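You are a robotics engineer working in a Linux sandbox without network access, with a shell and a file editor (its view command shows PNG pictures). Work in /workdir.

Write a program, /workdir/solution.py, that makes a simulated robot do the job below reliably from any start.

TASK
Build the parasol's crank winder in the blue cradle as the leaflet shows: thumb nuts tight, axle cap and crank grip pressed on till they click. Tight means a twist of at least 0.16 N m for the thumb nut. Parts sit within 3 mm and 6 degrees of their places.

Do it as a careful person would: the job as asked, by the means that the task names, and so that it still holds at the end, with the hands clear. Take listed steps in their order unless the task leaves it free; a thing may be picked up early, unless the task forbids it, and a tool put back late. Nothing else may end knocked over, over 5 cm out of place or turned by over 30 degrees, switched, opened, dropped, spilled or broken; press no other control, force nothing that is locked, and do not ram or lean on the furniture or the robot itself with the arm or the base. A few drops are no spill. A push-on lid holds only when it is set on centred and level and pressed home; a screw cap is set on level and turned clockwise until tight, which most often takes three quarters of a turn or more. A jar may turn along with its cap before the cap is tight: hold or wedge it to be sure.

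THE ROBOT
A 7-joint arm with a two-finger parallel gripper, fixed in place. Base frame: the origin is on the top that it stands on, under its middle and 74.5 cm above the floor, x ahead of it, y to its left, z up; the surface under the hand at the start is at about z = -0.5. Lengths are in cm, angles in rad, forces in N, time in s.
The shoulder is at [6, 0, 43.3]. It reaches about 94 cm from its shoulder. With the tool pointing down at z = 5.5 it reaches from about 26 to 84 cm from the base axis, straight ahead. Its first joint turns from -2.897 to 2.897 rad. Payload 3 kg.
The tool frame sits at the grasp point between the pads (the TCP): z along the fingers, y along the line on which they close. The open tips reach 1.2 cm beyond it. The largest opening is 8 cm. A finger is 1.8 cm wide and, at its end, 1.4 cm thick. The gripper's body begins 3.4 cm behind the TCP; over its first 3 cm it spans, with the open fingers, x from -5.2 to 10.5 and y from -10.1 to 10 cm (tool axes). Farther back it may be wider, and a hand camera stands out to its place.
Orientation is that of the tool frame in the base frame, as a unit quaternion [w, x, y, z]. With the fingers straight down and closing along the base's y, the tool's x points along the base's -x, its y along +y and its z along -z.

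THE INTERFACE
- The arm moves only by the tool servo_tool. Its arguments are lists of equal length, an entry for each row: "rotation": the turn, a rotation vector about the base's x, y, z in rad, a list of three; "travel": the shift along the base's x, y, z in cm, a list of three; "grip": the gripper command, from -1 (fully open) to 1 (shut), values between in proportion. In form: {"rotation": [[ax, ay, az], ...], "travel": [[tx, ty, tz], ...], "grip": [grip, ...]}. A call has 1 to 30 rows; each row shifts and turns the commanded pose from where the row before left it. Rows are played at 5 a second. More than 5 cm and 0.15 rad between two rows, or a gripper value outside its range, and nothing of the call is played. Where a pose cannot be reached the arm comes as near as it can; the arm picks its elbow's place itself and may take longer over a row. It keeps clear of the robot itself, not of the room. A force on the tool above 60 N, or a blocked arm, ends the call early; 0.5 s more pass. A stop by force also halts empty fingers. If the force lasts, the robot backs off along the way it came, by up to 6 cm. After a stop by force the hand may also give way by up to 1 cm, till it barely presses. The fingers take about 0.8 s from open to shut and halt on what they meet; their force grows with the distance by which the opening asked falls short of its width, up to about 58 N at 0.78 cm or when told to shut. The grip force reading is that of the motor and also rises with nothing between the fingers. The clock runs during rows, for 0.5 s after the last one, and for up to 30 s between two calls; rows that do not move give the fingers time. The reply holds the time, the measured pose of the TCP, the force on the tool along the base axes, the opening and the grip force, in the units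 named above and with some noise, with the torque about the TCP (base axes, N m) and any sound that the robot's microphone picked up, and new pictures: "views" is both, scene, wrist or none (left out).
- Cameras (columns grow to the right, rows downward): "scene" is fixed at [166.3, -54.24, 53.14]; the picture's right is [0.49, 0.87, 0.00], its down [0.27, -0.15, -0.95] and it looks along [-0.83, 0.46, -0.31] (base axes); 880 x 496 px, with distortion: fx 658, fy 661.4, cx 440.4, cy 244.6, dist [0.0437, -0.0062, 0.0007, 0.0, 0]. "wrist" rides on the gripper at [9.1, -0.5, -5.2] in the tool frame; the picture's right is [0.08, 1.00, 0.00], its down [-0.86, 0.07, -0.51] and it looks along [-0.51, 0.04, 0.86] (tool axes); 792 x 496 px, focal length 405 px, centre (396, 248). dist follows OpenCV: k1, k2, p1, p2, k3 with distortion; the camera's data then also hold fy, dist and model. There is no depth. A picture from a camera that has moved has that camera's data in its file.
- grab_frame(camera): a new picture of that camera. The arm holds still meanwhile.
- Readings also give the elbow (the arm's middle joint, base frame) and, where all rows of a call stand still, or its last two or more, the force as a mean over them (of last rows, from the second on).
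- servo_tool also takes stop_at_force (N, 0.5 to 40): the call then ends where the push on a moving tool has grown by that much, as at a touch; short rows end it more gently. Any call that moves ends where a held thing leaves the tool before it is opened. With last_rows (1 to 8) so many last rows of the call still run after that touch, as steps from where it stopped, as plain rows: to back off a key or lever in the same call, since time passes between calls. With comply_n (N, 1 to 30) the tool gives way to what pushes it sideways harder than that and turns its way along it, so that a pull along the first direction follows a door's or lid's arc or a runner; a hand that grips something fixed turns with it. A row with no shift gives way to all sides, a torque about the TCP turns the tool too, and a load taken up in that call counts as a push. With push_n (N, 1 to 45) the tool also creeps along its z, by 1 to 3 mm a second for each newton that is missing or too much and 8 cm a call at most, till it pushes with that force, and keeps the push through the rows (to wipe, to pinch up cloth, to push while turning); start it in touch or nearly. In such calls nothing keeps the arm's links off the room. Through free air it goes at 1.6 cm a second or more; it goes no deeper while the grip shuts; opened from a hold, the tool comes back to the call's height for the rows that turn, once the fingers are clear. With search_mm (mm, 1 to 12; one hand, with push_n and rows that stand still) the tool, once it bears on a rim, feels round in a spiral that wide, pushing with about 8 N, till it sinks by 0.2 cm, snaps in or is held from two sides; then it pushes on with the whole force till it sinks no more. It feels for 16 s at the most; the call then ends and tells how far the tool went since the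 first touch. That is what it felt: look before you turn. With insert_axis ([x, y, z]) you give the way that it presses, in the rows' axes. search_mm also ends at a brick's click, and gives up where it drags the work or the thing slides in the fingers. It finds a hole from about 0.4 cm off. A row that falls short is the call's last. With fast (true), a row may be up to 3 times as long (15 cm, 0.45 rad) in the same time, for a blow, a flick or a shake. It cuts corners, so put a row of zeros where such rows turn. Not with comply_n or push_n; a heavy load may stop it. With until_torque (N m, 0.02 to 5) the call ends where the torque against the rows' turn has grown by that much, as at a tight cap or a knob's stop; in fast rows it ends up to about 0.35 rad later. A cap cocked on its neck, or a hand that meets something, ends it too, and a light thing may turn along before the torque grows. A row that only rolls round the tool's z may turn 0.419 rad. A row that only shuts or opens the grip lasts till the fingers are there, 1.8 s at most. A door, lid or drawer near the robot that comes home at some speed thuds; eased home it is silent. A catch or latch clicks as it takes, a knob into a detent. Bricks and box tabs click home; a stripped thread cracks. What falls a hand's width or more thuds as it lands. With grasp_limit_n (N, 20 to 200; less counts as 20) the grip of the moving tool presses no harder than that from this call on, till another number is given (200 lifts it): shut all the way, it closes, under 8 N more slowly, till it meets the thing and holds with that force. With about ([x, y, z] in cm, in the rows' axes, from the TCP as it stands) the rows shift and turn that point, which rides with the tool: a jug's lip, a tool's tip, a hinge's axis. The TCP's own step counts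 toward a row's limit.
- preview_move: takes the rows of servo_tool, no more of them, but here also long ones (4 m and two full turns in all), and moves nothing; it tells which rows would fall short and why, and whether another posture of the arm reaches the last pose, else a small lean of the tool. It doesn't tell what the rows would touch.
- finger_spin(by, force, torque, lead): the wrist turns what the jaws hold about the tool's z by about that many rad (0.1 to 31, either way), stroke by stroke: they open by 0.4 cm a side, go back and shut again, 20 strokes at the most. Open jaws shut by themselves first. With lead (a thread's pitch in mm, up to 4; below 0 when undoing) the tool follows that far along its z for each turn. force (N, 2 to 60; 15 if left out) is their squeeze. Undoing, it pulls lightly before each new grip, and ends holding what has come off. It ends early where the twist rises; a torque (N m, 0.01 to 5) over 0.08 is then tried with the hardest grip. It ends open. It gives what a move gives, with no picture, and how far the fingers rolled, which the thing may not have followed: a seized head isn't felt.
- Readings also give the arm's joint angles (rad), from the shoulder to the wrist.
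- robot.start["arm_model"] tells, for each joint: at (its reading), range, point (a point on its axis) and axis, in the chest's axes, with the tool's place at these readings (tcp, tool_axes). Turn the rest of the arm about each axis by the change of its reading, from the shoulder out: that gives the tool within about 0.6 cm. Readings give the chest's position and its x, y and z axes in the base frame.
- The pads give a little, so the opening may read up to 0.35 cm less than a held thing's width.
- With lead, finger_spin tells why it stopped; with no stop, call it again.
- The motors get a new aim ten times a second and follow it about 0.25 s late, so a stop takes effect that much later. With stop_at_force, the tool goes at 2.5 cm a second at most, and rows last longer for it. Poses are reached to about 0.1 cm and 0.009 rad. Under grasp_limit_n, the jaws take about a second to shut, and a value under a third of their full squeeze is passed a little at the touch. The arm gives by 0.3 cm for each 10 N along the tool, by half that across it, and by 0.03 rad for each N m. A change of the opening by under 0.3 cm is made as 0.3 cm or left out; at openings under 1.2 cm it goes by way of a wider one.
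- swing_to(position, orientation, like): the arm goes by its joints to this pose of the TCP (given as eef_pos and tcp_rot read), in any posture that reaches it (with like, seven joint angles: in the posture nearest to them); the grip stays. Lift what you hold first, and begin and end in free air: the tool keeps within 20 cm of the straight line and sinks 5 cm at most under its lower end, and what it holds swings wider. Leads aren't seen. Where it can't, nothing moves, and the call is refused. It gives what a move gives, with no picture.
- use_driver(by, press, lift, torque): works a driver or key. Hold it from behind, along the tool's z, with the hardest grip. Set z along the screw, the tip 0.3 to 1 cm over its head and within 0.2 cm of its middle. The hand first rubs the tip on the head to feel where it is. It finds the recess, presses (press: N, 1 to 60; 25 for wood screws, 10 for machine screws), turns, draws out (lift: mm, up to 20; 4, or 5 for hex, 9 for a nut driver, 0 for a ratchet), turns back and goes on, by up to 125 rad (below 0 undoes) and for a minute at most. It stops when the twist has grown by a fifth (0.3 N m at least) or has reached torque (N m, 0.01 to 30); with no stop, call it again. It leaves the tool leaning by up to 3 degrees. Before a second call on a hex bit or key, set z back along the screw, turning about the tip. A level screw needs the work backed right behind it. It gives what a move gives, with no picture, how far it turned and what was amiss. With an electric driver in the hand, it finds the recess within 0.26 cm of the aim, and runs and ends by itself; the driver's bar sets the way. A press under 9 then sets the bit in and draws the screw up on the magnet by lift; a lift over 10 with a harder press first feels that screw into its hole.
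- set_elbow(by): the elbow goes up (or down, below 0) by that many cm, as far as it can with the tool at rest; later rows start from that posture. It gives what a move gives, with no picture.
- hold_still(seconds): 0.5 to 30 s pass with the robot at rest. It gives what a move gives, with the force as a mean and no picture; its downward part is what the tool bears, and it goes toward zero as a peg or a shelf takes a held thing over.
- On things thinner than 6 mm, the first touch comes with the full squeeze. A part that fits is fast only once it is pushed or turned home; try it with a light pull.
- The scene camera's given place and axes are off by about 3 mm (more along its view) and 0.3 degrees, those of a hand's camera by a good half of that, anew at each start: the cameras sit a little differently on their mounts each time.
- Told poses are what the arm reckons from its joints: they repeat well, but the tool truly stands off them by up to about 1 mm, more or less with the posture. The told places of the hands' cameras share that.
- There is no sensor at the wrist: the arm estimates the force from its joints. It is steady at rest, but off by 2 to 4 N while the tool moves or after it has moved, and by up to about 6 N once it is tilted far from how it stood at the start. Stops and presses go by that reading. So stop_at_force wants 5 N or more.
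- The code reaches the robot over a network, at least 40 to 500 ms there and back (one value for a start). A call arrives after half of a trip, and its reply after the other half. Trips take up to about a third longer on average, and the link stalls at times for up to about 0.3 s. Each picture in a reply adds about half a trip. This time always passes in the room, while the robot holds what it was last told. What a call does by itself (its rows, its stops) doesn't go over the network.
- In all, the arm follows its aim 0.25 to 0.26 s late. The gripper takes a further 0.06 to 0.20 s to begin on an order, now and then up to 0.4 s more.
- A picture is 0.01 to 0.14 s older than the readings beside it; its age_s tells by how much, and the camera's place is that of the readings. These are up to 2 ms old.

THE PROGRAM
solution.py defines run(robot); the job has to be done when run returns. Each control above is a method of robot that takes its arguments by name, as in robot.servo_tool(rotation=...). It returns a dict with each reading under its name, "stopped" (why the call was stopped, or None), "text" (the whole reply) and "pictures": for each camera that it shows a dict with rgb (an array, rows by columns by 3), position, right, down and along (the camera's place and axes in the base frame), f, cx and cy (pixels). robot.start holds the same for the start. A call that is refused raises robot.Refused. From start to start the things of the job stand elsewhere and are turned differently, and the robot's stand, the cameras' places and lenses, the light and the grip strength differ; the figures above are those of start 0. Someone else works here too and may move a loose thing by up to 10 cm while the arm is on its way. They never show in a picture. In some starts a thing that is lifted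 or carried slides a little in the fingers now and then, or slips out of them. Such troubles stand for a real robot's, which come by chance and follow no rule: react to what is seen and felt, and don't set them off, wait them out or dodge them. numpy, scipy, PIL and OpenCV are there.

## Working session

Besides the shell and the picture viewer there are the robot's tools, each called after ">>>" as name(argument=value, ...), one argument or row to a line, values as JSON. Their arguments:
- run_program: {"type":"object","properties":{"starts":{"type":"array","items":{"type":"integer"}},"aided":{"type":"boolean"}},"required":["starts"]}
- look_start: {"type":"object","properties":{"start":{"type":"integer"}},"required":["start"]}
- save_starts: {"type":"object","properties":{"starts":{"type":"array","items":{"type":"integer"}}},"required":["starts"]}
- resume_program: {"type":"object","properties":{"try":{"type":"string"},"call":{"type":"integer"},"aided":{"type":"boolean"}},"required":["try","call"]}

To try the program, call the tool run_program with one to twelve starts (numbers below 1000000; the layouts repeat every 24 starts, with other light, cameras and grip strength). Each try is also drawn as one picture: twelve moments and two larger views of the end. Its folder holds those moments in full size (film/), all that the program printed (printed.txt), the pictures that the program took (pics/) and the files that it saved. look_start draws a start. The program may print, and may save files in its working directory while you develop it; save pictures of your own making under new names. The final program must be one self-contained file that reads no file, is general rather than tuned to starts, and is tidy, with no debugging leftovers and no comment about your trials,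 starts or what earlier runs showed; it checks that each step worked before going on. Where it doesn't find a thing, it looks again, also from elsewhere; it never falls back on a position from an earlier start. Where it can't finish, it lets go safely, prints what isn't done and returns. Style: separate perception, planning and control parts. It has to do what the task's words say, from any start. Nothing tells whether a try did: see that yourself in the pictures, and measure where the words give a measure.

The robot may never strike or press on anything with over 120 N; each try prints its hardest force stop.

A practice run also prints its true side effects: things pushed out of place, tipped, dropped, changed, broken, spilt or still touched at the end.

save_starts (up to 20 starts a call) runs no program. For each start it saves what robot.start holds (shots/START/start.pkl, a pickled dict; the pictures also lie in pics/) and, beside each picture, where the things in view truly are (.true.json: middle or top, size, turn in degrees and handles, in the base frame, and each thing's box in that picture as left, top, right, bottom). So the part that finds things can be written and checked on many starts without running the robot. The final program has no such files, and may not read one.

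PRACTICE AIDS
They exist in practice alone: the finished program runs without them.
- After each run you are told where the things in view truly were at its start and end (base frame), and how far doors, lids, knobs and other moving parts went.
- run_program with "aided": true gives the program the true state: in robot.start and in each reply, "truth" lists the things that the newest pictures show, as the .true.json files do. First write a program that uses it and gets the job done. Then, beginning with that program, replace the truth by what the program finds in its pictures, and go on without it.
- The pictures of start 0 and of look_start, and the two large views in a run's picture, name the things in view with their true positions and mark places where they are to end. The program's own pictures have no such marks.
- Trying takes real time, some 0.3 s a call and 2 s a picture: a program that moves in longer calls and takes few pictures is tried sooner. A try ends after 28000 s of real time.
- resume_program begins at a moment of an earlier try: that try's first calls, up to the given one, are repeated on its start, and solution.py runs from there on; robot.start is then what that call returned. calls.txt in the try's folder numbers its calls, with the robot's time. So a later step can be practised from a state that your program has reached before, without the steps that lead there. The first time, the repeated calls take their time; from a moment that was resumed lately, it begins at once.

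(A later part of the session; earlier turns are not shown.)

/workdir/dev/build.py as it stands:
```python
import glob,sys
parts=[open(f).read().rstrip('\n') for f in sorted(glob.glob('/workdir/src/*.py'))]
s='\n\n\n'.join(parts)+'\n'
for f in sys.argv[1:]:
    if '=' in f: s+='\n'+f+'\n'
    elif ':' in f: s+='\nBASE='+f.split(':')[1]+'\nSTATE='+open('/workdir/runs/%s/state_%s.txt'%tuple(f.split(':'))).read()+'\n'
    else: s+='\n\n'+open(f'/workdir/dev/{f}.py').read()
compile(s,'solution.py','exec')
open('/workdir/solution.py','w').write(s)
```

```bash
cd /workdir && cat src/e_plan.py src/f_grasp.py
```

```text
# ======================================================================================
# Planning: reach, clearance and routes
# ======================================================================================


class Trouble(Exception):
    """A step did not work out."""


def pointing_down(yaw):
    """The tool's axes with the fingers down and the camera on the side given by `yaw`."""
    return np.c_[heading(yaw), np.cross(-UP, heading(yaw)), -UP]


class Kinematics:
    """The arm's reach, with its elbow up."""

    def __init__(self, start):
        model = start["arm_model"]
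        points = np.array(model["point"])
        self.shoulder = points[0] + start["chest position"]
        self.upper, self.fore = np.linalg.norm(points[3] - points[1]), np.linalg.norm(points[4] - points[3])
        self.hand = abs((model["tcp"] - points[5]) @ model["axis"][6])
        self.offset = np.linalg.norm(np.cross(model["tcp"] - points[5], model["axis"][6]))
        self.crook = angle_between(points[4] - points[3], model["axis"][4])
        self.range = np.array(model["range"])
        self.mid_turn = np.pi - self.range[6].mean()

    def polar(self, point):
        x, y = np.asarray(point)[:2] - self.shoulder[:2]
        return np.arctan2(y, x), np.hypot(x, y)

    def solve(self, poses):
        """For each tool pose: its slack to the nearest limit (1 is ample, below 0 out of reach), the places
        that the wrist may swing to as the arm picks its posture, and the elbow."""
        axes, tcp = np.array([p.R for p in poses]), np.array([p.t for p in poses])
        along = axes[:, :, 2]
        flange = tcp - self.hand * along - self.shoulder
        hinge = unit(np.cross(UP, flange))
        for _ in range(4):
            out = unit(np.cross(along, hinge))
            wrist = flange - self.offset * out
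            radial, span = unit(wrist * (1, 1, 0)), np.linalg.norm(wrist, axis=1)
            lateral = np.cross(UP, radial)
            opening = (self.upper ** 2 + span ** 2 - self.fore ** 2) / (2 * self.upper * span)
            pitch = np.arccos(wrist[:, 2] / span) - np.arccos(np.clip(opening, -1, 1))
            elbow = self.upper * (radial * np.sin(pitch)[:, None] + UP * np.cos(pitch)[:, None])
            dip = np.arctan2(((wrist - elbow) * radial).sum(1), (wrist - elbow)[:, 2]) + self.crook
            forearm = radial * np.sin(dip)[:, None] + UP * np.cos(dip)[:, None]
            hinge = np.cross(forearm, along)
            hinge = unit(hinge * np.sign((hinge * lateral).sum(1))[:, None] + 0.02 * lateral)
        twist = np.arccos(np.clip((hinge * lateral).sum(1), -1, 1))
        bend = np.arctan2((np.cross(forearm, along) * hinge).sum(1), (forearm * along).sum(1))
        roll = np.arctan2((axes[:, :, 1] * out).sum(1), -(axes[:, :, 0] * out).sum(1))
        slack = np.min([
            (self.upper + self.fore - 0.15 - span) / 3,
            (span - 23) / 3,
            (bend - self.range[5, 0] - 0.05) / 0.3,
            np.maximum((1.35 - twist) / 0.3, 0.5 - np.abs(bend)),
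            (np.ptp(self.range[6]) / 2 - 0.1 - np.abs(wrap(roll - self.range[6].mean()))) / 0.4,
            (self.range[0, 1] - 0.1 - np.abs(np.arctan2(wrist[:, 1], wrist[:, 0]))) / 0.3], axis=0)
        swing = np.interp(bend, (-0.5, 0, 1), (2.0, 1.0, 0.25))[:, None, None] * np.linspace(-1, 1, 5)[:, None]
        outs = out[:, None] * np.cos(swing) + np.cross(along, out)[:, None] * np.sin(swing)
        return np.minimum(slack, 1), flange[:, None] - self.offset * outs + self.shoulder, elbow + self.shoulder

    def unroll(self, pose):
        """A tool pose as bearing, radius, height, turn and two leans, which the joints can blend."""
        bearing, radius = self.polar(pose.t)
        lean = turn_between(-UP, pose.axis)
        side = rotation(-lean) @ pose.R[:, 0]
        turn = self.mid_turn + wrap(np.arctan2(side[1], side[0]) - bearing - self.mid_turn)
        return np.array([bearing, radius, pose.t[2], turn, *(rotation(-UP * bearing) @ lean)[:2]])

    def roll_up(self, values):
        bearing, radius, z, turn = values[:4]
        lean = rotation(UP * bearing) @ (*values[4:], 0)
        return Pose(rotation(lean) @ pointing_down(bearing + turn), [*(self.shoulder + radius * heading(bearing))[:2], z])

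    def blend(self, stops, stride=3.0):
        """Closely spaced poses along the stops (as given by unroll)."""
        poses = []
        for a, b in zip(stops, stops[1:]):
            bearing, radius, z, turn = np.abs(b - a)[:4]
            travel = np.linalg.norm([bearing * max(a[1], b[1]), radius, z])
            count = int(max(travel / stride, (bearing + turn + np.linalg.norm((b - a)[4:])) / 0.13)) + 1
            if not poses or np.abs(b - a).max() > 1e-3:
                poses += [self.roll_up(a + (b - a) * k / count) for k in range(1, count + 1)]
        return poses


def skin(x0, x1, y0, y1, z0, z1, step):
    """Points all over a box's faces."""
    marks = [np.linspace(a, b, int(np.ceil((b - a) / step)) + 1) for a, b in ((x0, x1), (y0, y1), (z0, z1))]
    grid = np.stack(np.meshgrid(*marks, indexing="ij"), -1)
    outer = np.ones(grid.shape[:3], bool)
    outer[1:-1, 1:-1, :-1] = False
    return grid[outer]


HAND_POINTS = np.concatenate([
    skin(-2.1, 2.1, -10.1, 10.1, -4.0, -3.4, 0.6), skin(-2.8, 2.8, -10.2, 10.2, -10.5, -6.0, 1.5),
    skin(-5.2, -3.0, -1.9, 1.9, -8.0, -4.4, 0.7), skin(2.5, 7.5, -1.0, 1.0, -7.0, -6.5, 0.7),
    skin(6.6, 11.4, -2.2, 2.2, -8.0, -4.4, 0.8), [(*xy, z) for xy in ring(5.0, 16) for z in (-12, -16, -21, -27)],
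    [(*xy, -11.5) for xy in ring(8.5, 24)]])
FINGER_POINTS = np.concatenate([
    skin(-0.5, 0.5, 0, 1.4, 1.0, 1.17, 0.35), skin(-0.88, 0.88, 0, 1.45, -0.6, 0.85, 0.4),
    skin(-1.0, 1.0, 1.2, 2.1, -1.6, -1.5, 0.45), skin(-1.1, 1.1, 1.3, 2.7, -3.4, -2.5, 0.5)])


def hand_points(opening):
    finger = FINGER_POINTS + (0, opening / 2, 0)
    return np.concatenate([HAND_POINTS, finger, finger * (1, -1, 1)])


class Relief:
    """A height map of what stands on the table, to keep the hand clear of it."""

    CELL = 0.125
    CORNER = np.array([-70.0, -112.0])
    SIZE = (1440, 1792)
    MARGINS = (0.125, 0.25, 0.5, 1.0, 2.0)
    PLATFORM = Shape(prism(rectangle(-21, 15.6, -14, 21.5), 0, 10.5))
    WALL = Shape(prism(rectangle(-150, 150, 21, 150), 0, 200))

    def __init__(self, table, bodies):
        self.table = table
        heights = np.zeros(self.SIZE, np.int16)
        walls = [Body(self.WALL, b.pose, b.scale) for b in bodies if b.shape is LEAFLET]
        slabs = [body(solid.rings[k:k + 2]).reshape(-1, 3)
                 for body in [*bodies, *walls, Body(self.PLATFORM, Pose())]
                 for solid in body.shape.solids if not solid.hole for k in range(len(solid.rings) - 1)]
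        for slab in sorted(slabs, key=lambda s: s[:, 2].max()):
            corners = np.round(((slab[:, :2] - self.CORNER) / self.CELL - 0.5) * 8).astype(np.int32)
            cv2.fillConvexPoly(heights, cv2.convexHull(corners[:, ::-1].copy()),
                               int(100 * (slab[:, 2].max() - table)), shift=3)
        self.layers = []
        for margin in self.MARGINS:
            disc = cv2.getStructuringElement(cv2.MORPH_ELLIPSE, (2 * round(margin / self.CELL) + 1,) * 2)
            self.layers.append(cv2.dilate(heights, disc))

    def _cells(self, points):
        cells = np.clip(((points[..., :2] - self.CORNER) / self.CELL).astype(int), 0, np.array(self.SIZE) - 1)
        return cells[..., 0] * self.SIZE[1] + cells[..., 1]

    def beneath(self, points):
        """How high the things near each point stand above the table."""
        return self.layers[-1].take(self._cells(points)) / 100

    def clearance(self, points):
        """The margin that each set of points keeps to the things (0 where it touches them or the table)."""
        cells, above = self._cells(points), 100 * (points[..., 2] - self.table)
        kept = np.zeros(points.shape[:-2])
        for margin, layer in zip(self.MARGINS, self.layers):
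            ground = layer.take(cells)
            kept[(above > np.where(ground > 0, ground + 100 * (margin - self.MARGINS[0]), 5)).all(-1)] = margin
        return kept


class Planner:
    """Chooses poses and routes that the arm reaches without touching anything."""

    def __init__(self, start):
        self.kinematics = Kinematics(start)

    def assess(self, poses, relief, points, least_slack=0.0):
        """For each tool pose, the arm's slack and the clearance of `points` (tool frame) and of the arm."""
        slack, wrists, elbow = self.kinematics.solve(poses)
        clearance = np.zeros(len(poses))
        girth = np.r_[np.c_[ring(6.0, 8), np.zeros(8)], np.c_[ring(4.5, 8), np.full(8, -4.5)], [-6.0 * UP]]
        for k in np.flatnonzero(slack >= least_slack):
            forearm = (np.r_[wrists[k], 0.75 * wrists[k] + 0.25 * elbow[k]][:, None] + girth).reshape(-1, 3)
            if np.r_[poses[k](HAND_POINTS), forearm][:, 2].min() > relief.table + 0.4:
                clearance[k] = relief.clearance(np.r_[poses[k](points), forearm])
        return slack, clearance

    def routes(self, start, goal, relief, points):
        """Ways from one tool pose to another, up, across and down: lowest first, and last those that strain the joints."""
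        kinematics, strained = self.kinematics, []
        a, b = kinematics.unroll(start), kinematics.unroll(goal)
        at_ends = [min(relief.clearance(pose(points)), 0.125) for pose in (start, goal)]
        if flat_distance(start.t, goal.t) < 15:
            direct = kinematics.blend([a, b])
            if self.assess(direct, relief, points)[1].min() >= 1 and relief.clearance(start(points)) >= 1:
                yield direct
        for rise, tucked in itertools.product((0, 3, 6, 10, 15, 21, 28, 36), (False, True)):
            climbs = []
            for end in (a, b):
                over = np.r_[end[:2], max(min(a[2], b[2]) + rise, end[2]), end[3:]]
                climbs.append([end, np.r_[end[:2], min(over[2], end[2] + 4), end[3:]], over])
                if tucked:
                    over[1], over[4:] = np.clip(over[1], 34, 68), 0
                    over[3] = np.clip(over[3], kinematics.mid_turn - 2, kinematics.mid_turn + 2)
            legs = [kinematics.blend(stops) for stops in (climbs[0], [climbs[0][-1], climbs[1][-1]], climbs[1][::-1])]
            if all(self.assess(leg, relief, points, -np.inf)[1].min() >= need
                   for leg, need in zip(legs, (at_ends[0], 2, at_ends[1]))):
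                route = [pose for leg in legs for pose in leg]
                slack = kinematics.solve(route)[0].min()
                if slack > -0.05:
                    yield route
                else:
                    strained.append((rise / 20 - slack, route))
        yield from (route for _, route in sorted(strained, key=lambda pair: pair[0]))

    def low_routes(self, start, goal, relief, points, load):
        """Ways to carry a load (points in the tool frame), best first: low, and over bare table where that can be."""
        kinematics, found = self.kinematics, []
        a, b = kinematics.unroll(start), kinematics.unroll(goal)
        for via in [(start.t + goal.t) / 2, *ring(11, 12, goal.t[:2])]:
            c = np.r_[kinematics.polar(via), b[2:]]
            c[3:] -= (b - a)[3:] * np.clip(1 - flat_distance(start.t, via) / 10, 0, 0.5)
            poses = kinematics.blend([stop * (1, 1, 0, 1, 1, 1) for stop in (a, a, c, b)], stride=1.5)
            swept = np.array([pose(points) for pose in poses])
            heights = ndimage.maximum_filter((relief.beneath(swept) + 1.2 - swept[..., 2]).max(1), 3)
            below = relief.beneath(np.array([pose(load) for pose in poses])).max(1)
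            poses = [pose.shifted(UP * (relief.table + height)) for pose, height in zip(poses, heights)]
            found.append((np.sum(heights + 2 * below + 4 * (below > 0)), [start, *poses, goal]))
        for _, poses in sorted(found, key=lambda pair: pair[0]):
            route = kinematics.blend([kinematics.unroll(pose) for pose in poses], stride=2.0)
            clearance = self.assess(route, relief, points, least_slack=-1)[1]
            if clearance[np.argmax(clearance > 0):].min() > 0:
                yield route

    def viewpoints(self, target, distance, camera, relief, points, side=None, avoid=(), lowest=0.0, slant=32 * DEG):
        """Tool poses, best first, that show a point from about a distance and from a side (a yaw)."""
        bearing = self.kinematics.polar(target)[0]
        poses, costs = [], []
        for turn, lean, off_axis, stretch in itertools.product(
                np.arange(70, 381, 15) * DEG, np.array([0, 15, 30, -15]) * DEG,
                np.array([12, 22, 32, 42]) * DEG, (1, 1.2, 1.5, 1.9, 2.5)):
            axes = rotation(-heading(bearing + np.pi / 2) * lean) @ pointing_down(bearing + turn)
            sight = axes @ (-np.sin(off_axis), 0, np.cos(off_axis))
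            pose = Pose(axes, target - sight * distance * stretch - axes @ camera.t)
            if pose.t[2] < relief.table + lowest:
                continue
            cost = 3 * abs(lean) + 2 * abs(angle_between(sight, -UP) - slant) + 3 * np.log(stretch)
            cost += 0 if side is None else 0.5 * abs(wrap(bearing + turn - side))
            cost += sum(4 * max(0, 40 * DEG - angle_between(sight, target - eye)) for eye in avoid)
            poses.append(pose), costs.append(cost)
        for k in np.argsort(costs):
            slack, clearance = self.assess([poses[k]], relief, points)
            if slack[0] > 0.25 and clearance[0] >= 2:
                yield poses[k]

    def tour(self, points, sample, relief, hull, start):
        """A few tool poses, in a short order, whose pictures between them show the points of the table."""
        kinematics = self.kinematics
        bearings = [kinematics.polar(point)[0] for point in points]
        poses = [kinematics.roll_up([bearing, radius, relief.table + 22, turn * DEG, 0, 0])
                 for bearing in np.linspace(min(bearings, default=0), max(bearings, default=0), 14)
                 for radius in range(30, 75, 7) for turn in (90, 135, 180, 225, 270, 360)]
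        slack, clearance = self.assess(poses, relief, hull)
        poses = list(itertools.compress(poses, (slack > 0.3) & (clearance >= 2)))
        as_seen = [(sample.tool @ pose.inv)(points) for pose in poses]
        covers = np.array([sample.shows(seen, sample.blockers) & sample.frames(sample.project(seen), 25)
                           & (np.linalg.norm(seen - sample.pose.t, axis=1) < 44) for seen in as_seen])
        need, chosen = np.ones(len(points)), []
        while poses and len(chosen) < 12 and (covers @ need).max() >= 5:
            best = np.argmax(covers @ need)
            chosen.append(poses[best])
            need[covers[best]] = np.where(need[covers[best]] == 1, 0.25, 0)
        ordered = [start]
        while chosen:
            here = kinematics.unroll(ordered[-1])
            chosen.sort(key=lambda pose: np.abs(kinematics.unroll(pose) - here)[:4] @ (40, 1, 1, 25))
            ordered.append(chosen.pop(0))
        return ordered[1:]
# ======================================================================================
# Planning: the leaflet's steps, and how to hold each part
# ======================================================================================

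PAD_MIDDLE, PAD_HALF, PAD_ROUNDING = 0.33, 0.44, 0.44
FULL_OPENING = 8.0
ALL_ROUND = range(0, 180, 15)
TILTS = np.arange(-49, 50, 7) * DEG


class Pinch:
    """Where the pads hold an upright part: the point between their tips, and the ways (degrees) they may close."""

    def __init__(self, width, tips, yaws=ALL_ROUND):
        self.width, self.tips, self.yaws = width, tips, yaws

    def on(self, body):
        return [(body(self.tips), body.pose.yaw + yaw * DEG, self.width * body.scale) for yaw in self.yaws]


def disc(radius):
    return cv2.getStructuringElement(cv2.MORPH_ELLIPSE, (2 * round(radius) + 1,) * 2)


def any_pinches(body, cell=0.1):
    """All level pinches (tips, yaw, width) on a body however it lies: where its two sides bear opposite each other."""
    points = body(body.shape.skin)
    along = body.pose.R[:, 0] if abs(body.pose.axis[2]) > 0.95 else body.pose.axis
    for yaw in np.arctan2(along[1], along[0]) + np.array(ALL_ROUND) * DEG:
        frame = Pose.at(*body.middle[:2], body.lowest, yaw) @ Pose.at(y=-body.radius - 1)
        local = frame.inv(points)
        cells = tuple(np.maximum(np.round(local[:, 1:] / cell), 0).astype(int).T)
        sides = np.full((2, cells[0].max() + 10, cells[1].max() + 10), -99, np.float32)
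        np.maximum.at(sides[0], cells, local[:, 0]), np.maximum.at(sides[1], cells, -local[:, 0])
        front, back = (cv2.dilate(side, disc(1.0 / cell)) for side in sides)
        opposed = cv2.dilate(sum(cv2.dilate(side, disc(1)) for side in sides), disc(0.5 / cell))
        firm = (opposed > 0.3) & (opposed > front + back - 0.08)
        depth = ndimage.distance_transform_edt(firm) * (np.arange(firm.shape[1]) * cell >= 1.0)
        for _ in range(5):
            i, j = np.unravel_index(np.argmax(depth), depth.shape)
            if depth[i, j] > 0:
                yield frame([(front[i, j] - back[i, j]) / 2, i * cell, j * cell - pad_depth(UP)]), yaw, front[i, j] + back[i, j]
                depth[max(i - 3, 0):i + 4, max(j - 3, 0):j + 4] = 0


def pad_depth(way):
    """How far a pad reaches from its middle in a direction given in the tool frame."""
    return PAD_HALF * (abs(way[0]) + abs(way[2])) + PAD_ROUNDING


class Grasp:
    """A hold on a part: the tool's pose in the part's frame, the width between the pads, and their room."""

    def __init__(self, hold, width, room, cost):
        self.hold, self.width, self.cost = hold, width, cost
        self.opening = min(width + 2 * room, FULL_OPENING)


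def hover_over(tool, body):
    """The tool drawn back until its tips are clear of what lies between them."""
    points = tool.inv(body(body.shape.bulk))
    return tool @ Pose.at(z=min(points[np.abs(points[:, 0]) < 1.5, 2].min(initial=0) - 2.2, -2.5))


class Step:
    """One step of the leaflet: a part and its seat on an earlier one, its host.

    The part meets its guide `entry` above the seat; one that is screwed or pressed on comes to rest `short` of it.
    """

    def __init__(self, name, shape, host, seat, entry, *pinches, short=0.0):
        self.name, self.shape, self.host, self.seat = name, shape, host, np.array(seat)
        self.entry, self.pinches, self.short = entry, pinches, short
        self.slender = shape in (AXLE, GRIP)  # better taken lying than stood up on the table

    def ways_down(self):
        """Directions in the part that may point down as it is put aside, and how awkwardly each leaves it."""
        shape, downs, costs = self.shape, [], []
        for rest in shape.rests:
            down, spins = -rest.R[2], shape.folds or 36
            too_wide = np.ptp(shape.edges[:, 0] @ np.cross(down, UP)) > FULL_OPENING - 1.5 and not self.slender
            cost = 8 * abs(angle_between(down, -UP) - self.slender * np.pi / 2) + 8 * too_wide
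            for spin, lean in itertools.product(range(spins), np.array([0, 10, 20]) * DEG):
                leaning = cone(rotation(UP * 2 * np.pi * spin / spins) @ down, lean, 16 if lean else 1)
                downs.extend(leaning), costs.extend([cost + 12 * lean] * len(leaning))
        return np.array(downs), np.array(costs)


STEPS = [
    Step("case", CASE, CRADLE, (0, 0, PLATE_TOP), 1.15, *[Pinch(5.6, (x, 0, 0.2), [90]) for x in (0, -0.7, 0.7, -1.3)]),
    Step("lower bush", BUSH, CASE, (*AXLE_AT, 0.6), 0.8, Pinch(2.5, (0, 0, 0.95)), short=0.7),
    Step("axle", AXLE, CASE, (*AXLE_AT, 0.6), 1.4, Pinch(1.04, (0, 0, 4.6), [0, 60, 120])),
    Step("spool", SPOOL, CASE, (*AXLE_AT, 2.0), 6.8, Pinch(4.0, (0, 0, 0.15))),
    Step("ratchet wheel", RATCHET, CASE, (*AXLE_AT, 3.6), 5.2, Pinch(2.2, (0, 0, 0.78))),
    Step("pawl", PAWL, CASE, (*PAWL_AT, 3.61), 1.15, Pinch(2.75, (0, -0.615, 0.2), [90])),
    Step("hood", HOOD, CASE, (0, 0, 1.4), 7.4, Pinch(5.6, (0, 0, 2.5), [90])),
    Step("first thumb nut", NUT, CASE, (*STUDS_AT[0], 5.4), 1.1, Pinch(2.2, (0, 0, 0.2)), short=0.6),
    Step("second thumb nut", NUT, CASE, (*STUDS_AT[1], 5.4), 1.1, Pinch(2.2, (0, 0, 0.2)), short=0.6),
    Step("upper bush", BUSH, HOOD, (*AXLE_AT, 4.1), 3.3, Pinch(2.5, (0, 0, 0.95)), short=0.7),
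    Step("crank arm", CRANK, HOOD, (*AXLE_AT, 5.5), 1.9, Pinch(2.51, (0, 0, 0.15), [90])),
    Step("axle cap", CAP, HOOD, (*AXLE_AT, 6.5), 0.9, Pinch(2.0, (0, 0, 0.3)), short=0.3),
    Step("crank grip", GRIP, CRANK, (CRANK_THROW, 0, 1.0), 1.8, Pinch(2.38, (0, 0, 1.9)), short=0.3),
]


class GraspPlanner(Planner):
    """Chooses how to hold a part so that it can be both taken and put down."""

    def rate(self, poses, relief, opening):
        """A cost for how tight these tool poses are, in reach and in room; infinite where they can't be taken."""
        slack, clearance = self.assess(poses, relief, hand_points(opening))
        return 2 * (1 - slack.min()) ** 2 + 0.15 / clearance.min() if clearance.min() > 0 else np.inf

    def grasps(self, body, relief, pinches=None):
        """The grasps that can take a body where it lies, best first: these pinches from above, or else any."""
        pinches, tilts = (any_pinches(body), TILTS) if pinches is None else (pinches, [0])
        itself, weight, found = Relief(relief.table, [body]), body(body.shape.bulk.mean(0)), []
        for (tips, yaw, width), flip, tilt in itertools.product(pinches, (0, np.pi), tilts):
            axes = rotation(heading(yaw) * tilt) @ pointing_down(yaw + flip + np.pi / 2)
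            tool = Pose(axes, tips + UP * pad_depth(axes[2])) @ Pose.at(z=-PAD_MIDDLE)
            if width > FULL_OPENING - 0.6 or not itself.clearance(tool(hand_points(width + 1.4))):
                continue
            for room in (0.7, 0.35):
                cost = self.rate([tool, hover_over(tool, body), tool.shifted(3 * UP)], relief, width + 2 * room)
                if cost < np.inf:
                    cost += 2 * tilt ** 2 + 0.2 / room + 0.4 * np.linalg.norm(tool([0, 0, PAD_MIDDLE]) - weight)
                    found.append(Grasp(body.pose.inv @ tool, width, room, cost))
                    break
        return sorted(found, key=lambda grasp: grasp.cost)

    def fittings(self, step, body, seat, relief):
        """Grasps that take a part straight to its seat, each with the part's pose there, best first."""
        if body.tilt < 8 * DEG:
            grasps = self.grasps(body, relief, [place for pinch in step.pinches for place in pinch.on(body)])
        else:
            grasps = self.grasps(body, relief) if step.slender else []
        turns, found = step.shape.folds or 24, []
        for grasp in grasps:
            slant = angle_between(grasp.hold.axis, -UP)
            for goal in [seat @ Pose.at(yaw=2 * np.pi * k / turns) for k in range(turns) if slant < 57 * DEG]:
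                tool = goal @ grasp.hold
                drop = self.drop(step, tool, relief, grasp.width)
                way_down = [tool.shifted(UP * z) for z in (step.entry + 2, drop + min(step.short, 0.3) + 0.1)]
                cost = self.rate(way_down, relief, grasp.width + 0.8)
                found.append((grasp.cost + cost + drop + 4 * slant ** 2, grasp, goal))
        return [(grasp, goal) for cost, grasp, goal in sorted(found, key=lambda option: option[0]) if cost < np.inf]

    def drop(self, step, tool, relief, width):
        """How far above its seat a part that slides down the axle must be let go, for the hand to touch nothing."""
        if step.entry < 5:
            return 0.0
        heights = np.arange(0, 4, 0.1)
        clear = relief.clearance(tool(hand_points(width + 0.8)) + (heights[:, None, None] - 0.1) * UP) > 0
        return float(heights[np.argmax(clear)])

    def free_spots(self, body, ground, relief):
        """Roomy places in easy reach, best first, within the patch of table outlined by `ground`."""
        outline = ConvexHull(ground[:, :2]).equations
        marks = [np.arange(low, high, 2.0) for low, high in zip(ground.min(0)[:2], ground.max(0)[:2])]
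        spots = np.array([(x, y, relief.table) for x, y in itertools.product(*marks)])
        spots = spots[(spots[:, :2] @ outline[:, :2].T + outline[:, 2]).max(1) < -body.radius / 2]
        room = np.zeros(len(spots))
        for radius in np.arange(0, body.radius + 10, 2.0):
            circle = np.c_[ring(radius, 36), np.full(36, 0.5 + max(0, radius - body.radius - 3))]
            room += (room == radius) * 2 * (relief.clearance(spots[:, None] + circle) >= 2)
        radius = np.linalg.norm((spots - self.kinematics.shoulder)[:, :2], axis=1)
        cost = np.linalg.norm(spots - body.middle, axis=1) / 10 + np.abs(radius - np.clip(radius, 56 if body.tilt > 0.2 else 38, 66)) - room
        cost[room < body.radius / 2] = np.inf
        if body.tilt < 0.1:  # an upright part is moved only because its place is bad
            cost[np.linalg.norm((spots - body.middle)[:, :2], axis=1) < 5] += 10
        while np.isfinite(cost.min(initial=np.inf)):
            yield spots[np.argmin(cost)]
            cost[np.linalg.norm(spots - spots[np.argmin(cost)], axis=1) < 7] = np.inf

    def settings_down(self, step, body, seat, grasps, ground, relief):
        """Grasps, each with a pose on the table, that leave a part more upright or easier to get at, best first."""
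        downs, awkwardness = step.ways_down()
        corners = body.shape.edges[:, 0] * body.scale
        depths, options = (corners[ConvexHull(corners).vertices] @ downs.T).max(0), []
        for grasp in grasps:
            hand = grasp.hold(hand_points(grasp.width + 1))
            fall = np.maximum((hand[ConvexHull(hand).vertices] @ downs.T).max(0) + 0.08 - depths, 0)
            _, sideways, ahead = (downs @ grasp.hold.R).T
            costs = grasp.cost + awkwardness + 6 * fall + 6 * np.abs(sideways) + 1 - ahead
            costs[(ahead < np.cos(56 * DEG)) | (fall > 0.7)] = np.inf
            k = np.argmin(costs)
            axes = rotation(turn_between(downs[k], -UP))
            place = [*(-body.scale * axes @ body.shape.middle)[:2], depths[k] + fall[k]]
            options.append((costs[k], grasp, Pose(axes, place)))
        spots = list(itertools.islice(self.free_spots(body, ground, relief), 6))
        second_best = []
        for cost, grasp, pose in sorted(options, key=lambda option: option[0])[:80]:
            for goal in self.placings(body.moved_to(pose), grasp, spots, relief) if cost < np.inf else ():
                if self.fittings(step, body.moved_to(goal), seat, relief):
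                    yield grasp, goal
                else:
                    second_best.append((grasp, goal))
            if len(second_best) > 10:
                break
        yield from second_best

    def placings(self, body, grasp, spots, relief):
        """For each spot where there is room, the handiest way to turn a held part there."""
        for spot in spots:
            goals = [Pose.at(*spot, yaw) @ body.pose for yaw in np.arange(0, 360, 20) * DEG]
            goals = [goal for goal in goals if relief.clearance(body.moved_to(goal)(body.shape.bulk) + 0.2 * UP) >= 1]
            costs = [self.rate([(goal @ grasp.hold).shifted(UP * z) for z in (0, 6)], relief, grasp.width + 1)
                     + 3 * goal.axis @ heading(self.kinematics.polar(spot)[0]) for goal in goals]
            if min(costs, default=np.inf) < np.inf:
                yield goals[np.argmin(costs)]
```

```bash
cd /workdir && python3 dev/build.py TRIES=8 dbg rec && cat dev/dbg.py dev/rec.py dev/brief dev/lg && cat src/b_parts.py
```

```text
def _f(x): return '%.2f'%x if isinstance(x,(float,np.floating)) else ' '.join(map(_f,x)) if isinstance(x,tuple) else str(x)
def note(*a): print('[%d p%d]'%(REC.n,REC.np),*map(_f,a))
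def pp(p): return '%s r%s'%(p.t.round(2),(rotation_vector(p.R)/DEG).round(1))
SHAPES=dict(CASE=CASE,HOOD=HOOD,BLOCK=BLOCK,BUSH=BUSH,CAP=CAP,PAWL=PAWL,SPOOL=SPOOL,GRIP=GRIP,NUT=NUT,RATCHET=RATCHET,CRANK=CRANK,AXLE=AXLE,CRADLE=CRADLE,LEAFLET=LEAFLET)
def nm(s): return [k for k,v in SHAPES.items() if v is s][0]
def dump(job):
    e=lambda b:(nm(b.shape),rotation_vector(b.pose.R).tolist(),b.pose.t.tolist(),float(b.scale)); s=job.scene; a=job.arm
    st=dict(cradle=e(s.cradle),leaflet=e(s.leaflet),loose=[e(b) for b in s.loose],built=[e(b) for b in s.built],held=a.held and e(a.held),width=float(a.width),mount=(rotation_vector(a.mount.error.R).tolist(),a.mount.error.t.tolist()),aim=(rotation_vector(a.aim.R).tolist(),a.aim.t.tolist()),places=np.array(job.places).tolist(),last=None if job.last_seen is None else job.last_seen.tolist())
    n=len(REC.calls)-1+globals().get('BASE',0); open('state_%d.txt'%n,'w').write(repr(st)); return 'STATE %d'%n
if 'STATE' in globals():
    def _restore(job,st=STATE):
        d=lambda e:Body(SHAPES[e[0]],Pose(rotation(e[1]),e[2]),e[3]); s=job.scene; a=job.arm
        s.cradle,s.leaflet,s.loose,s.built=d(st['cradle']),d(st['leaflet']),[d(e) for e in st['loose']],[d(e) for e in st['built']]
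        a.held=st['held'] and d(st['held']); a.width=st['width']; a.mount.error=Pose(rotation(st['mount'][0]),st['mount'][1]); a.aim=Pose(rotation(st['aim'][0]),st['aim'][1])
        job.places=list(np.array(st['places'])); job.last_seen=st['last'] and np.array(st['last']); return True
    Builder.survey=_restore
# ---- development recorder ----
import pickle as _pk, time as _tm, sys as _sys, traceback as _tb
class _Rec:
    def __init__(s,robot):
        s._r=robot; s.start=robot.start; s.Refused=robot.Refused; s.calls=[('start',{},s._strip(robot.start))]; s.f=open('calls_log.txt','w'); s.truth=robot.start.get('truth'); s.n=0; s.np=0
    def _strip(s,r):
        r=dict(r); r['pictures']={k:{**p,'rgb':cv2.imencode('.png',p['rgb'],[cv2.IMWRITE_PNG_COMPRESSION,1])[1]} for k,p in (r.get('pictures') or {}).items()}; return r
    def __getattr__(s,name):
        fn=getattr(s._r,name)
        def call(**kw):
            r=fn(**kw); s.calls.append((name,kw,s._strip(r))); s.truth=r.get('truth') or s.truth
            if name=='grab_frame': s.np+=1
            if 'eef_pos' in r:
                s.n+=1
                opt={k:v for k,v in kw.items() if k not in('travel','rotation','grip')}
                extra=[l for l in r['text'].split('\n') if l.split(':')[0] not in ('time','eef_pos','tcp_rot','contact_force','mean force','wrist_torque','opening','gripper_force','joint angles','elbow','chest position','chest axes',"joints allow a turn about the tool's z of")]
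                print(s.n,name[:6],r['time'],np.sum(kw['travel'],0).round(2).tolist() if 'travel' in kw else '',opt or '','->',r['eef_pos'],'F',r.get('mean force',r['contact_force']),'Tz',r['wrist_torque'][2],'op',r['opening'],r['gripper_force'],*extra,file=s.f,flush=True)
            elif name=='preview_move' and 'short' in r['text']: print('  preview',r['text'],file=s.f,flush=True)
            elif name=='grab_frame': print('  pic',s.np,kw['camera'],file=s.f,flush=True)
            return r
        return call
_run=run
def run(robot):
    global REC
    REC=_Rec(robot); keep=_sys.stdout; _sys.stdout=open('log.txt','w',buffering=1); t0=_tm.time(); c0=_tm.process_time()
    np.set_printoptions(suppress=True,precision=3,linewidth=200)
    try: _run(REC)
    except BaseException: _tb.print_exc(file=_sys.stdout)
    print('real %.0f cpu %.0f pics %d'%(_tm.time()-t0,_tm.process_time()-c0,REC.np))
    _sys.stdout=keep
    _pk.dump(REC.calls,open('calls.pkl','wb'))
    print(''.join(open('log.txt').readlines()[-2:])[-250:])
#!/usr/bin/env python3
# condensed log: only unusual lines
import sys,re,glob,os
def num(s): return [float(x) for x in re.findall(r'-?\d+\.?\d*',s)]
for a in sys.argv[1:]:
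  for d in sorted(glob.glob('/workdir/runs/%03d*'%int(a))):
    print('##',os.path.basename(d)); step=''; shown=True; prev=''
    for l in open(d+'/log.txt'):
        l=l.rstrip(); m=re.match(r'\[\d+ p\d+\] +(\S+) (.*)',l); show=True
        if m:
            k,r=m.groups(); v=num(r)
            if k=='=====':
                name=r.split(' STATE')[0]; step='' if 'survey' in l else l; shown=not step; prev=name; continue
            if k=="search": show=bool(step) or "None" in r or v[0]<0.44
            elif k=='cradle': show=v[0]<0.6
            elif k=='measure': show=v[1]<0.5 or max(map(abs,v[2:5]))>0.25
            elif k=='direct': show=False
            elif k=='aside': l=l[:l.index('aside')+5]+' tilt %.0f'%v[6]
            elif k=='closed': show=not -0.36<v[0]-v[1]<0.1 or max(map(abs,v[2:5]))>0.15
            elif k=='down': show=abs(v[2])>0.2
            elif k=='held': show=v[0]<0.5 or max(map(abs,v[2:5]))>0.2 or max(map(abs,v[5:7]))>2
            elif k=='host': show=v[0]<0.4 or max(map(abs,v[2:5]))>0.16 or max(map(abs,v[5:8]))>2
            elif k=='lowered': show=False; low=l
            elif k=='searched': l=low+' | '+l
            elif k=='twirled': show=v[1]<12 or abs(v[0]-0.6)>0.15
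            elif k=='check': show=v[1]<0.42 or max(map(abs,v[9:12]))>0.16
            elif k=='press': show='False' in r
            elif k=='push': show=False
            elif k=='swing': show=abs(v[0])>2
        if show:
            if not shown: l=step.split('=====')[1].replace('STATE','S')+': '+l; shown=True
            print(re.sub(r'(?<![0-9])0\.','.',re.sub(r' +',' ',l).replace('[ ','[').replace(' ]',']'))[:190])
    for l in open(d+'/calls_log.txt'):
        m=re.search(r'heard: (\w+)',l)
        if m: print('  call',l.split()[0],m.group(0),end=';')
    print()
#!/bin/bash
# show log of the newest (or given) run
d=${1:-$(ls /workdir/runs | sort | tail -1)}
sed 's/  */ /g;s/\[ /[/g;s/ \]/]/g;s/\([^0-9]\)0\./\1./g' /workdir/runs/$d/log.txt | cut -c1-180
# ======================================================================================
# Drawings of the parts, at nominal size; each stands on z = 0 as it does in the winder
# ======================================================================================

PLATE_TOP = 0.8
AXLE_AT, PAWL_AT, STUDS_AT = (-0.6, 0.0), (3.0, 0.9), ((-5.6, 0.0), (5.6, 0.0))
CRANK_THROW = 5.2
LEAFLET_LEAN = 30 * DEG


def arc(radius, start, end, at=(0, 0), count=36):
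    angles = np.linspace(start, end, count)
    return np.c_[np.cos(angles), np.sin(angles)] * radius + at


def bore(radius, mouth, z0, z1, at=(0, 0)):
    return lathe([(radius, z0), (radius, z1 - mouth + radius), (mouth, z1)], at, hole=True)


def socket(radius, depth):
    return lathe([(radius + 0.12, 0), (radius, 0.12), (radius, depth)], hole=True)


def pin(radius, z0, z1, at=(0, 0)):
    return lathe([(radius, z0), (radius, z1 - 0.1), (radius - 0.1, z1)], at)


def hex_hole(height):
    return hexagon([(1.1, 0), (1.1, height)], hole=True)


def slab(x, y, height, bevel=0.09):
    return Solid([(rectangle(d - x, x - d, d - y, y - d), z) for d, z in ((bevel, 0), (0, bevel), (0, height))])


def cradle_stop(x0, x1, y0, y1, ramp):
    """A block whose inner side slopes back by `ramp` (x, y) toward its top."""
    foot, top = rectangle(x0, x1, y0, y1), rectangle(x0 + ramp[0], x1, y0 + ramp[1], y1)
    return [Solid([(side * foot, PLATE_TOP), (side * foot, 1.52), (side * top, 1.95)]) for side in (1, -1)]


def leaflet_panel(x0, x1, up0, up1, proud=0.02, steps=2):
    """A rectangle on the leaflet, given across and up its leaning face."""
    return Solid([(rectangle(x0, x1, y, y + 0.1), 0.45 + up * np.cos(LEAFLET_LEAN))
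                  for up in np.linspace(up0, up1, steps) for y in [up * np.sin(LEAFLET_LEAN) - proud]])


@lru_cache(maxsize=8)
def jaws(opening):
    """The gripper's fingers at an opening, in the tool frame."""
    tip = [(0.875, -0.65)] + [(0.435 + 0.44 * np.cos(a), 0.67 + 0.44 * np.sin(a)) for a in np.arange(5) * 20 * DEG]
    pieces = [[(rectangle(-x, x, y0, y1), z) for x, z in tip] for y0, y1 in ((0.02, 0.975), (0.975, 1.47))]
    pieces.append([(rectangle(-1.13, 1.13, 1.89, 2.69), -2.7), (rectangle(-0.88, 0.88, 0.85, 1.6), -0.65)])
    return Shape(*[Solid([(side * (outline + (0, opening / 2)), z) for outline, z in piece])
                   for piece in pieces for side in (1, -1)])


CRADLE = Shape(
    slab(9.5, 5.49, PLATE_TOP),
    *cradle_stop(3.92, 5.7, 2.88, 3.66, (0, 0.28)), *cradle_stop(-5.7, -3.92, 2.88, 3.66, (0, 0.28)),
    *cradle_stop(6.88, 7.66, -1.39, 1.39, (0.28, 0)),
    *[lathe([(0.39, PLATE_TOP), (0.39, PLATE_TOP + 0.1)], (x, y)) for x in (-8.62, 8.62) for y in (-4.61, 4.61)],
    folds=2, paint="blue")
CASE = Shape(
    slab(6.8, 2.8, 1.4), prism(rectangle(-6.49, 6.49, -2.49, 2.49), 0.6, 1.4, hole=True),
    lathe([(1.35, 0.6), (1.35, 1.4)], AXLE_AT), bore(0.925, 1.045, 0.6, 1.4, AXLE_AT),
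    *[lathe([(0.555, 0.6), (0.555, 5.1)], at) for at in STUDS_AT], *[pin(0.295, 5.1, 6.5, at) for at in STUDS_AT],
    prism(rectangle(2.12, 4.09, -1.1, 1.79), 0.6, 3.61), pin(0.295, 3.61, 4.76, PAWL_AT),
    *[lathe([(0.17, 3.61), (0.17, 4.19)], (x, -0.7)) for x in (2.4, 3.6)],
    paint="green")
HOOD = Shape(
    prism(rectangle(-6.8, 6.8, -2.8, 2.8), 0, 4.0), prism(rectangle(-6.5, 6.5, -2.5, 2.5), 0, 3.7, hole=True),
    lathe([(1.395, 4.0), (1.395, 4.9)], AXLE_AT), bore(0.92, 1.04, 3.7, 4.9, AXLE_AT),
    *[lathe([(0.39, 3.7), (0.39, 4.0)], at, hole=True) for at in STUDS_AT],
    prism([(1.5, -0.28), (2.85, -0.28), (2.85, -0.91), (4.1, 0), (2.85, 0.91), (2.85, 0.28), (1.5, 0.28)], 3.8, 4.01),
    paint="green")
BUSH = Shape(
    lathe([(0.78, 0), (0.9, 0.12), (0.9, 0.8), (1.25, 0.8), (1.25, 1.4)]), bore(0.635, 0.735, 0, 1.4),
    folds=0, paint="brass")
AXLE = Shape(hexagon([(1.04, 0), (1.04, 6.98), (0.84, 7.15)]), pin(0.4, 7.1, 8.2), folds=6, paint="pale")
BLOCK = Shape(
    prism(rectangle(-3, 3, -2.5, 2.5), 0, 2.6), lathe([(0.68, 0.4), (0.68, 2.6)], hole=True), folds=2, paint="wood")
SPOOL = Shape(
    lathe([(2.0, 0), (2.0, 0.25), (1.85, 0.25), (1.85, 1.35), (2.0, 1.35), (2.0, 1.6)]), hex_hole(1.6),
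    folds=6, reversible=True, paint="black")
RATCHET = Shape(
    prism([r * heading((30 * k + lead) * DEG)[:2] for k in range(12) for r, lead in ((1.805, -3), (1.515, 0))], 0, 0.7),
    lathe([(1.1, 0.7), (1.1, 1.3)]), hex_hole(1.3), folds=6, paint="pale")
PAWL = Shape(
    prism(np.r_[arc(0.76, -1.2, np.pi + 1.2), [(-0.275, -1.99), (0.275, -1.99)]], 0, 1.1),
    prism([(-1.84, 0.09), (-1.84, -0.09), (-0.6, -0.43), (-0.6, 0.43)], 0, 0.68), bore(0.325, 0.45, 0, 1.1),
    paint="red")
NUT = Shape(
    lathe([(1.05, 0), (1.11, 0.06), (1.11, 1.23), (1.04, 1.3)]), bore(0.33, 0.455, 0, 1.3),
    folds=0, reversible=True, paint="black")
CRANK = Shape(
    prism(np.r_[arc(1.255, 0.66, 2 * np.pi - 0.66), arc(0.7, -np.pi / 2, np.pi / 2, (5.23, 0), 12)], 0, 1.0),
    pin(0.35, 1.0, 2.8, (CRANK_THROW, 0)), hex_hole(1.0), paint="pale")
CAP = Shape(lathe([(0.97, 0), (1.0, 0.03), (1.0, 1.16), (0.69, 1.48)]), socket(0.41, 1.0), folds=0, paint="red")
GRIP = Shape(
    lathe([(0.79, 0), (0.89, 0.1), (0.915, 1.75), (1.19, 2.65), (1.19, 3.1), (0.79, 3.5)]),
    socket(0.36, 1.9), folds=0, paint="black")
LEAFLET = Shape(
    leaflet_panel(-20.03, 20.03, 0, 28.65, proud=0, steps=30),
    leaflet_panel(8.2, 18.56, 1.33, 7.32), leaflet_panel(9.7, 17.08, 2.83, 5.81), cell=0.2)
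```

>>> run_program(
  starts=[5,8,7,10,12,14],
  aided=true,
)

```text
start 5: the program ran to its end; ended at 1260 s after 662 calls; force stops 0; side effects: none; picture: runs/036_start5/film.png
truly, at the start (base frame, cm): green winder case middle [69.4, -46.2, 2.9], turned 54.0 degrees; brass bush middle [46.0, -30.8, 0.2], turned -15.0 degrees; hex axle middle [64.1, -24.5, 4.3], turned 171.0 degrees; cord spool middle [48.7, -43.2, 0.3], turned 60.0 degrees; ratchet wheel middle [32.5, -0.2, 0.1], turned -145.0 degrees; red pawl middle [32.1, -28.5, 0.0], turned 124.0 degrees; green hood middle [32.3, -14.0, 2.0], turned 63.0 degrees; brass bush middle [49.8, -3.8, 0.2], turned -83.0 degrees; crank arm middle [56.0, -39.7, 0.9], turned -115.0 degrees; thumb nut middle [26.3, 1.0, 0.1], turned -108.0 degrees; thumb nut middle [43.3, 14.9, 0.1], turned -178.0 degrees; red axle cap middle [37.8, 1.8, 0.2], turned 77.0 degrees; crank grip middle [56.3, -8.2, 0.6], turned 152.0 degrees
truly, at the end (base frame, cm): green winder case middle [48.5, -18.0, 3.8], turned -47.0 degrees; brass bush middle [46.0, -30.8, 0.2], turned -15.0 degrees; hex axle middle [46.4, -15.7, 3.0], turned 166.0 degrees; cord spool middle [46.8, -14.8, 3.2], turned -12.0 degrees; ratchet wheel middle [47.4, -13.4, 3.6], turned 166.0 degrees; red pawl middle [50.5, -19.7, 4.7], turned -44.0 degrees; green hood middle [41.2, 27.2, 2.0], turned -2.0 degrees; brass bush middle [45.5, -17.6, 2.6], turned 170.0 degrees; crank arm middle [56.0, -39.7, 0.9], turned -115.0 degrees; thumb nut middle [26.3, 1.0, 0.1], turned -108.0 degrees; thumb nut middle [43.3, 14.9, 0.1], turned -178.0 degrees; red axle cap middle [37.6, 7.7, 0.2], turned 70.0 degrees; crank grip middle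 [56.3, -8.2, 0.6], turned 152.0 degrees; leaflet middle [70.5, 2.3, 13.7], turned -47.0 degrees
[410 p105] ===== withdrawal STATE 660
real 1377 cpu 129 pics 105

start 8: the program ran to its end; ended at 1365 s after 935 calls; force stops 0; side effects: none; picture: runs/036_start8/film.png
truly, at the start (base frame, cm): green winder case middle [69.0, 29.8, 3.0], turned 134.0 degrees; brass bush middle [58.0, 57.6, 0.4], turned 64.0 degrees; hex axle middle [43.0, 10.6, 4.2], turned 3.0 degrees; cord spool middle [40.6, 37.0, 0.5], turned -60.0 degrees; ratchet wheel middle [57.8, 46.5, 0.4], turned -36.0 degrees; red pawl middle [22.5, 4.2, 0.3], turned -126.0 degrees; green hood middle [48.3, -4.1, 2.2], turned -35.0 degrees; brass bush middle [74.6, 41.2, 0.4], turned 26.0 degrees; crank arm middle [57.8, 14.0, 1.1], turned -62.0 degrees; thumb nut middle [32.5, 18.7, 0.4], turned -125.0 degrees; thumb nut middle [40.8, 18.7, 0.4], turned -103.0 degrees; red axle cap middle [76.8, 44.7, 0.5], turned 138.0 degrees; crank grip middle [68.6, 51.2, 0.8], turned 150.0 degrees; wooden axle block middle [43.0, 10.6, 1.0], turned -139.0 degrees
truly, at the end (base frame, cm): green winder case middle [50.3, 26.7, 3.8], turned -135.0 degrees; green hood middle [50.3, 26.8, 4.4], turned -135.0 degrees; brass bush middle [50.8, 27.3, 6.7], turned -99.0 degrees; crank arm middle [49.0, 25.5, 8.8], turned -135.0 degrees; thumb nut middle [46.3, 22.7, 6.6], turned -62.0 degrees; thumb nut middle [54.3, 30.7, 6.6], turned 31.0 degrees; red axle cap middle [50.8, 27.3, 9.3], turned 125.0 degrees; crank grip middle [47.0, 23.5, 10.0], turned -39.0 degrees; wooden axle block middle [43.0, 10.6, 1.0], turned -139.0 degrees; leaflet middle [77.6, 10.7, 13.1], turned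 -134.0 degrees
[536 p159] ===== withdrawal STATE 933
real 1363 cpu 180 pics 159

start 7: the program ran to its end; ended at 1252 s after 776 calls; force stops 0; side effects: none; picture: runs/036_start7/film.png
truly, at the start (base frame, cm): green winder case middle [37.1, 4.9, 3.4], turned 147.0 degrees; brass bush middle [11.1, 32.0, 0.6], turned -11.0 degrees; hex axle middle [34.8, 54.9, 4.7], turned 173.0 degrees; cord spool middle [36.5, 17.8, 0.8], turned -12.0 degrees; ratchet wheel middle [22.3, 17.3, 0.6], turned -53.0 degrees; red pawl middle [36.3, 63.5, 0.5], turned -100.0 degrees; green hood middle [24.0, 76.6, 2.5], turned 171.0 degrees; brass bush middle [14.6, 37.9, 0.6], turned 131.0 degrees; crank arm middle [62.2, 47.2, 1.4], turned -61.0 degrees; thumb nut middle [51.1, 55.2, 0.6], turned -76.0 degrees; thumb nut middle [20.0, 42.5, 0.6], turned 67.0 degrees; red axle cap middle [20.0, 25.8, 0.7], turned 166.0 degrees; crank grip middle [42.5, 47.7, 1.1], turned -134.0 degrees; wooden axle block middle [34.8, 54.9, 1.3], turned 75.0 degrees
truly, at the end (base frame, cm): green winder case middle [30.3, 35.7, 4.2], turned 55.0 degrees; green hood middle [30.4, 35.6, 4.9], turned 56.0 degrees; brass bush middle [30.0, 35.2, 7.4], turned -179.0 degrees; crank arm middle [31.5, 37.3, 9.5], turned 56.0 degrees; thumb nut middle [26.9, 30.8, 7.2], turned -164.0 degrees; thumb nut middle [33.7, 40.6, 7.2], turned -166.0 degrees; red axle cap middle [30.0, 35.1, 10.0], turned -130.0 degrees; crank grip middle [33.2, 39.8, 10.8], turned -30.0 degrees; leaflet middle [8.2, 49.4, 13.5], turned 48.0 degrees; wooden axle block middle [35.2, 54.7, 1.3], turned 74.0 degrees
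[456 p126] ===== withdrawal STATE 774
real 1324 cpu 229 pics 126

start 10: the program ran to its end; ended at 575 s after 375 calls; force stops 0; side effects: none; picture: runs/036_start10/film.png
truly, at the start (base frame, cm): green winder case middle [82.1, 36.5, 2.8], turned 85.0 degrees; brass bush middle [44.6, 29.0, 0.3], turned 178.0 degrees; hex axle middle [69.6, 37.7, 4.0], turned 89.0 degrees; cord spool middle [55.6, 40.4, 0.4], turned -146.0 degrees; ratchet wheel middle [71.3, 17.0, 0.2], turned -63.0 degrees; red pawl middle [61.5, 16.0, 0.1], turned -177.0 degrees; green hood middle [28.2, 37.2, 2.0], turned 66.0 degrees; brass bush middle [44.6, 36.1, 0.3], turned -119.0 degrees; crank arm middle [76.8, 19.8, 1.0], turned -57.0 degrees; thumb nut middle [70.8, 24.5, 0.2], turned -147.0 degrees; thumb nut middle [62.4, 35.0, 0.2], turned -94.0 degrees; red axle cap middle [71.3, 11.8, 0.3], turned 48.0 degrees; crank grip middle [25.9, 24.7, 0.7], turned 153.0 degrees; leaflet middle [63.0, 55.7, 11.9], turned 6.0 degrees
truly, at the end (base frame, cm): green winder case middle [56.8, 24.6, 3.6], turned 5.0 degrees; brass bush middle [56.2, 24.6, 1.7], turned -179.0 degrees; hex axle middle [66.9, 38.2, 4.0], turned 97.0 degrees; cord spool middle [55.6, 40.4, 0.4], turned -146.0 degrees; ratchet wheel middle [71.3, 17.0, 0.2], turned -63.0 degrees; red pawl middle [61.5, 16.0, 0.1], turned -177.0 degrees; green hood middle [28.2, 37.2, 2.0], turned 66.0 degrees; brass bush middle [44.6, 36.1, 0.3], turned -119.0 degrees; crank arm middle [76.8, 19.8, 1.0], turned -57.0 degrees; thumb nut middle [70.8, 24.5, 0.2], turned -147.0 degrees; thumb nut middle [62.4, 35.0, 0.2], turned -94.0 degrees; red axle cap middle [71.3, 11.8, 0.3], turned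 48.0 degrees; crank grip middle [25.9, 24.7, 0.7], turned 153.0 degrees
[176 p94] ===== withdrawal STATE 371
real 541 cpu 130 pics 94

start 12: the program ran to its end; ended at 1385 s after 750 calls; force stops 1, the hardest at 152 N; side effects: none; picture: runs/036_start12/film.png
truly, at the start (base frame, cm): green winder case middle [79.9, -36.3, 2.6], turned 55.0 degrees; brass bush middle [38.3, -5.3, -0.2], turned 132.0 degrees; hex axle middle [62.9, -29.2, 3.9], turned 109.0 degrees; cord spool middle [49.1, -7.6, -0.1], turned 19.0 degrees; ratchet wheel middle [46.0, -37.1, -0.2], turned -81.0 degrees; red pawl middle [64.1, -19.2, -0.4], turned -59.0 degrees; green hood middle [29.2, 7.5, 1.7], turned 163.0 degrees; brass bush middle [62.4, -12.4, -0.2], turned 179.0 degrees; crank arm middle [66.1, -50.8, 0.6], turned 59.0 degrees; thumb nut middle [36.7, -10.1, -0.2], turned 3.0 degrees; thumb nut middle [28.5, -15.4, -0.2], turned -34.0 degrees; red axle cap middle [22.6, -24.8, -0.1], turned -108.0 degrees; crank grip middle [56.3, -11.8, 0.2], turned 58.0 degrees; leaflet middle [66.5, 2.5, 11.8], turned -33.0 degrees; wooden axle block middle [62.9, -29.2, 0.5], turned -35.0 degrees
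truly, at the end (base frame, cm): green winder case middle [49.8, -19.9, 3.4], turned -43.0 degrees; green hood middle [49.7, -20.0, 4.1], turned -43.0 degrees; brass bush middle [49.3, -19.6, 6.6], turned 164.0 degrees; crank arm middle [51.3, -21.4, 8.8], turned -42.0 degrees; thumb nut middle [54.2, -24.0, 6.4], turned 120.0 degrees; thumb nut middle [45.3, -15.8, 6.4], turned 99.0 degrees; red axle cap middle [49.3, -19.6, 9.4], turned -118.0 degrees; crank grip middle [53.5, -23.4, 10.2], turned -73.0 degrees; wooden axle block middle [62.9, -29.2, 0.5], turned -35.0 degrees; leaflet middle [66.5, 2.5, 11.8], turned -33.0 degrees
[464 p119] ===== withdrawal STATE 748
real 1332 cpu 127 pics 119

start 14: the program ran to its end; ended at 1417 s after 782 calls; force stops 3, the hardest at 76 N; side effects: none; picture: runs/036_start14/film.png
truly, at the start (base frame, cm): green winder case middle [32.1, -28.7, 3.3], turned -175.0 degrees; brass bush middle [25.3, -21.2, 0.6], turned 32.0 degrees; hex axle middle [45.0, -51.4, 4.6], turned -53.0 degrees; cord spool middle [14.0, -22.2, 0.7], turned -18.0 degrees; ratchet wheel middle [17.0, -29.0, 0.6], turned -128.0 degrees; red pawl middle [35.5, -59.3, 0.4], turned -49.0 degrees; green hood middle [40.9, -70.3, 2.4], turned -38.0 degrees; brass bush middle [24.1, -36.6, 0.6], turned -46.0 degrees; crank arm middle [33.8, -78.1, 1.3], turned -107.0 degrees; thumb nut middle [20.9, -48.6, 0.6], turned -177.0 degrees; thumb nut middle [42.8, -42.7, 0.6], turned 153.0 degrees; red axle cap middle [6.6, -30.2, 0.7], turned 160.0 degrees; crank grip middle [16.9, -35.9, 1.0], turned -58.0 degrees; wooden axle block middle [45.0, -51.4, 1.2], turned -91.0 degrees; leaflet middle [61.7, -46.8, 12.2],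 turned -78.0 degrees
truly, at the end (base frame, cm): green winder case middle [29.4, -47.1, 4.1], turned -78.0 degrees; green hood middle [29.4, -47.2, 4.8], turned -78.0 degrees; brass bush middle [29.3, -46.6, 7.3], turned -108.0 degrees; crank arm middle [29.9, -49.2, 9.4], turned -77.0 degrees; thumb nut middle [30.6, -52.9, 7.1], turned 57.0 degrees; thumb nut middle [28.2, -41.3, 7.1], turned 35.0 degrees; red axle cap middle [29.3, -46.7, 9.9], turned 99.0 degrees; crank grip middle [30.6, -52.1, 10.7], turned -72.0 degrees; wooden axle block middle [45.0, -51.4, 1.2], turned -91.0 degrees
[461 p139] ===== withdrawal STATE 780
real 1602 cpu 171 pics 139
```

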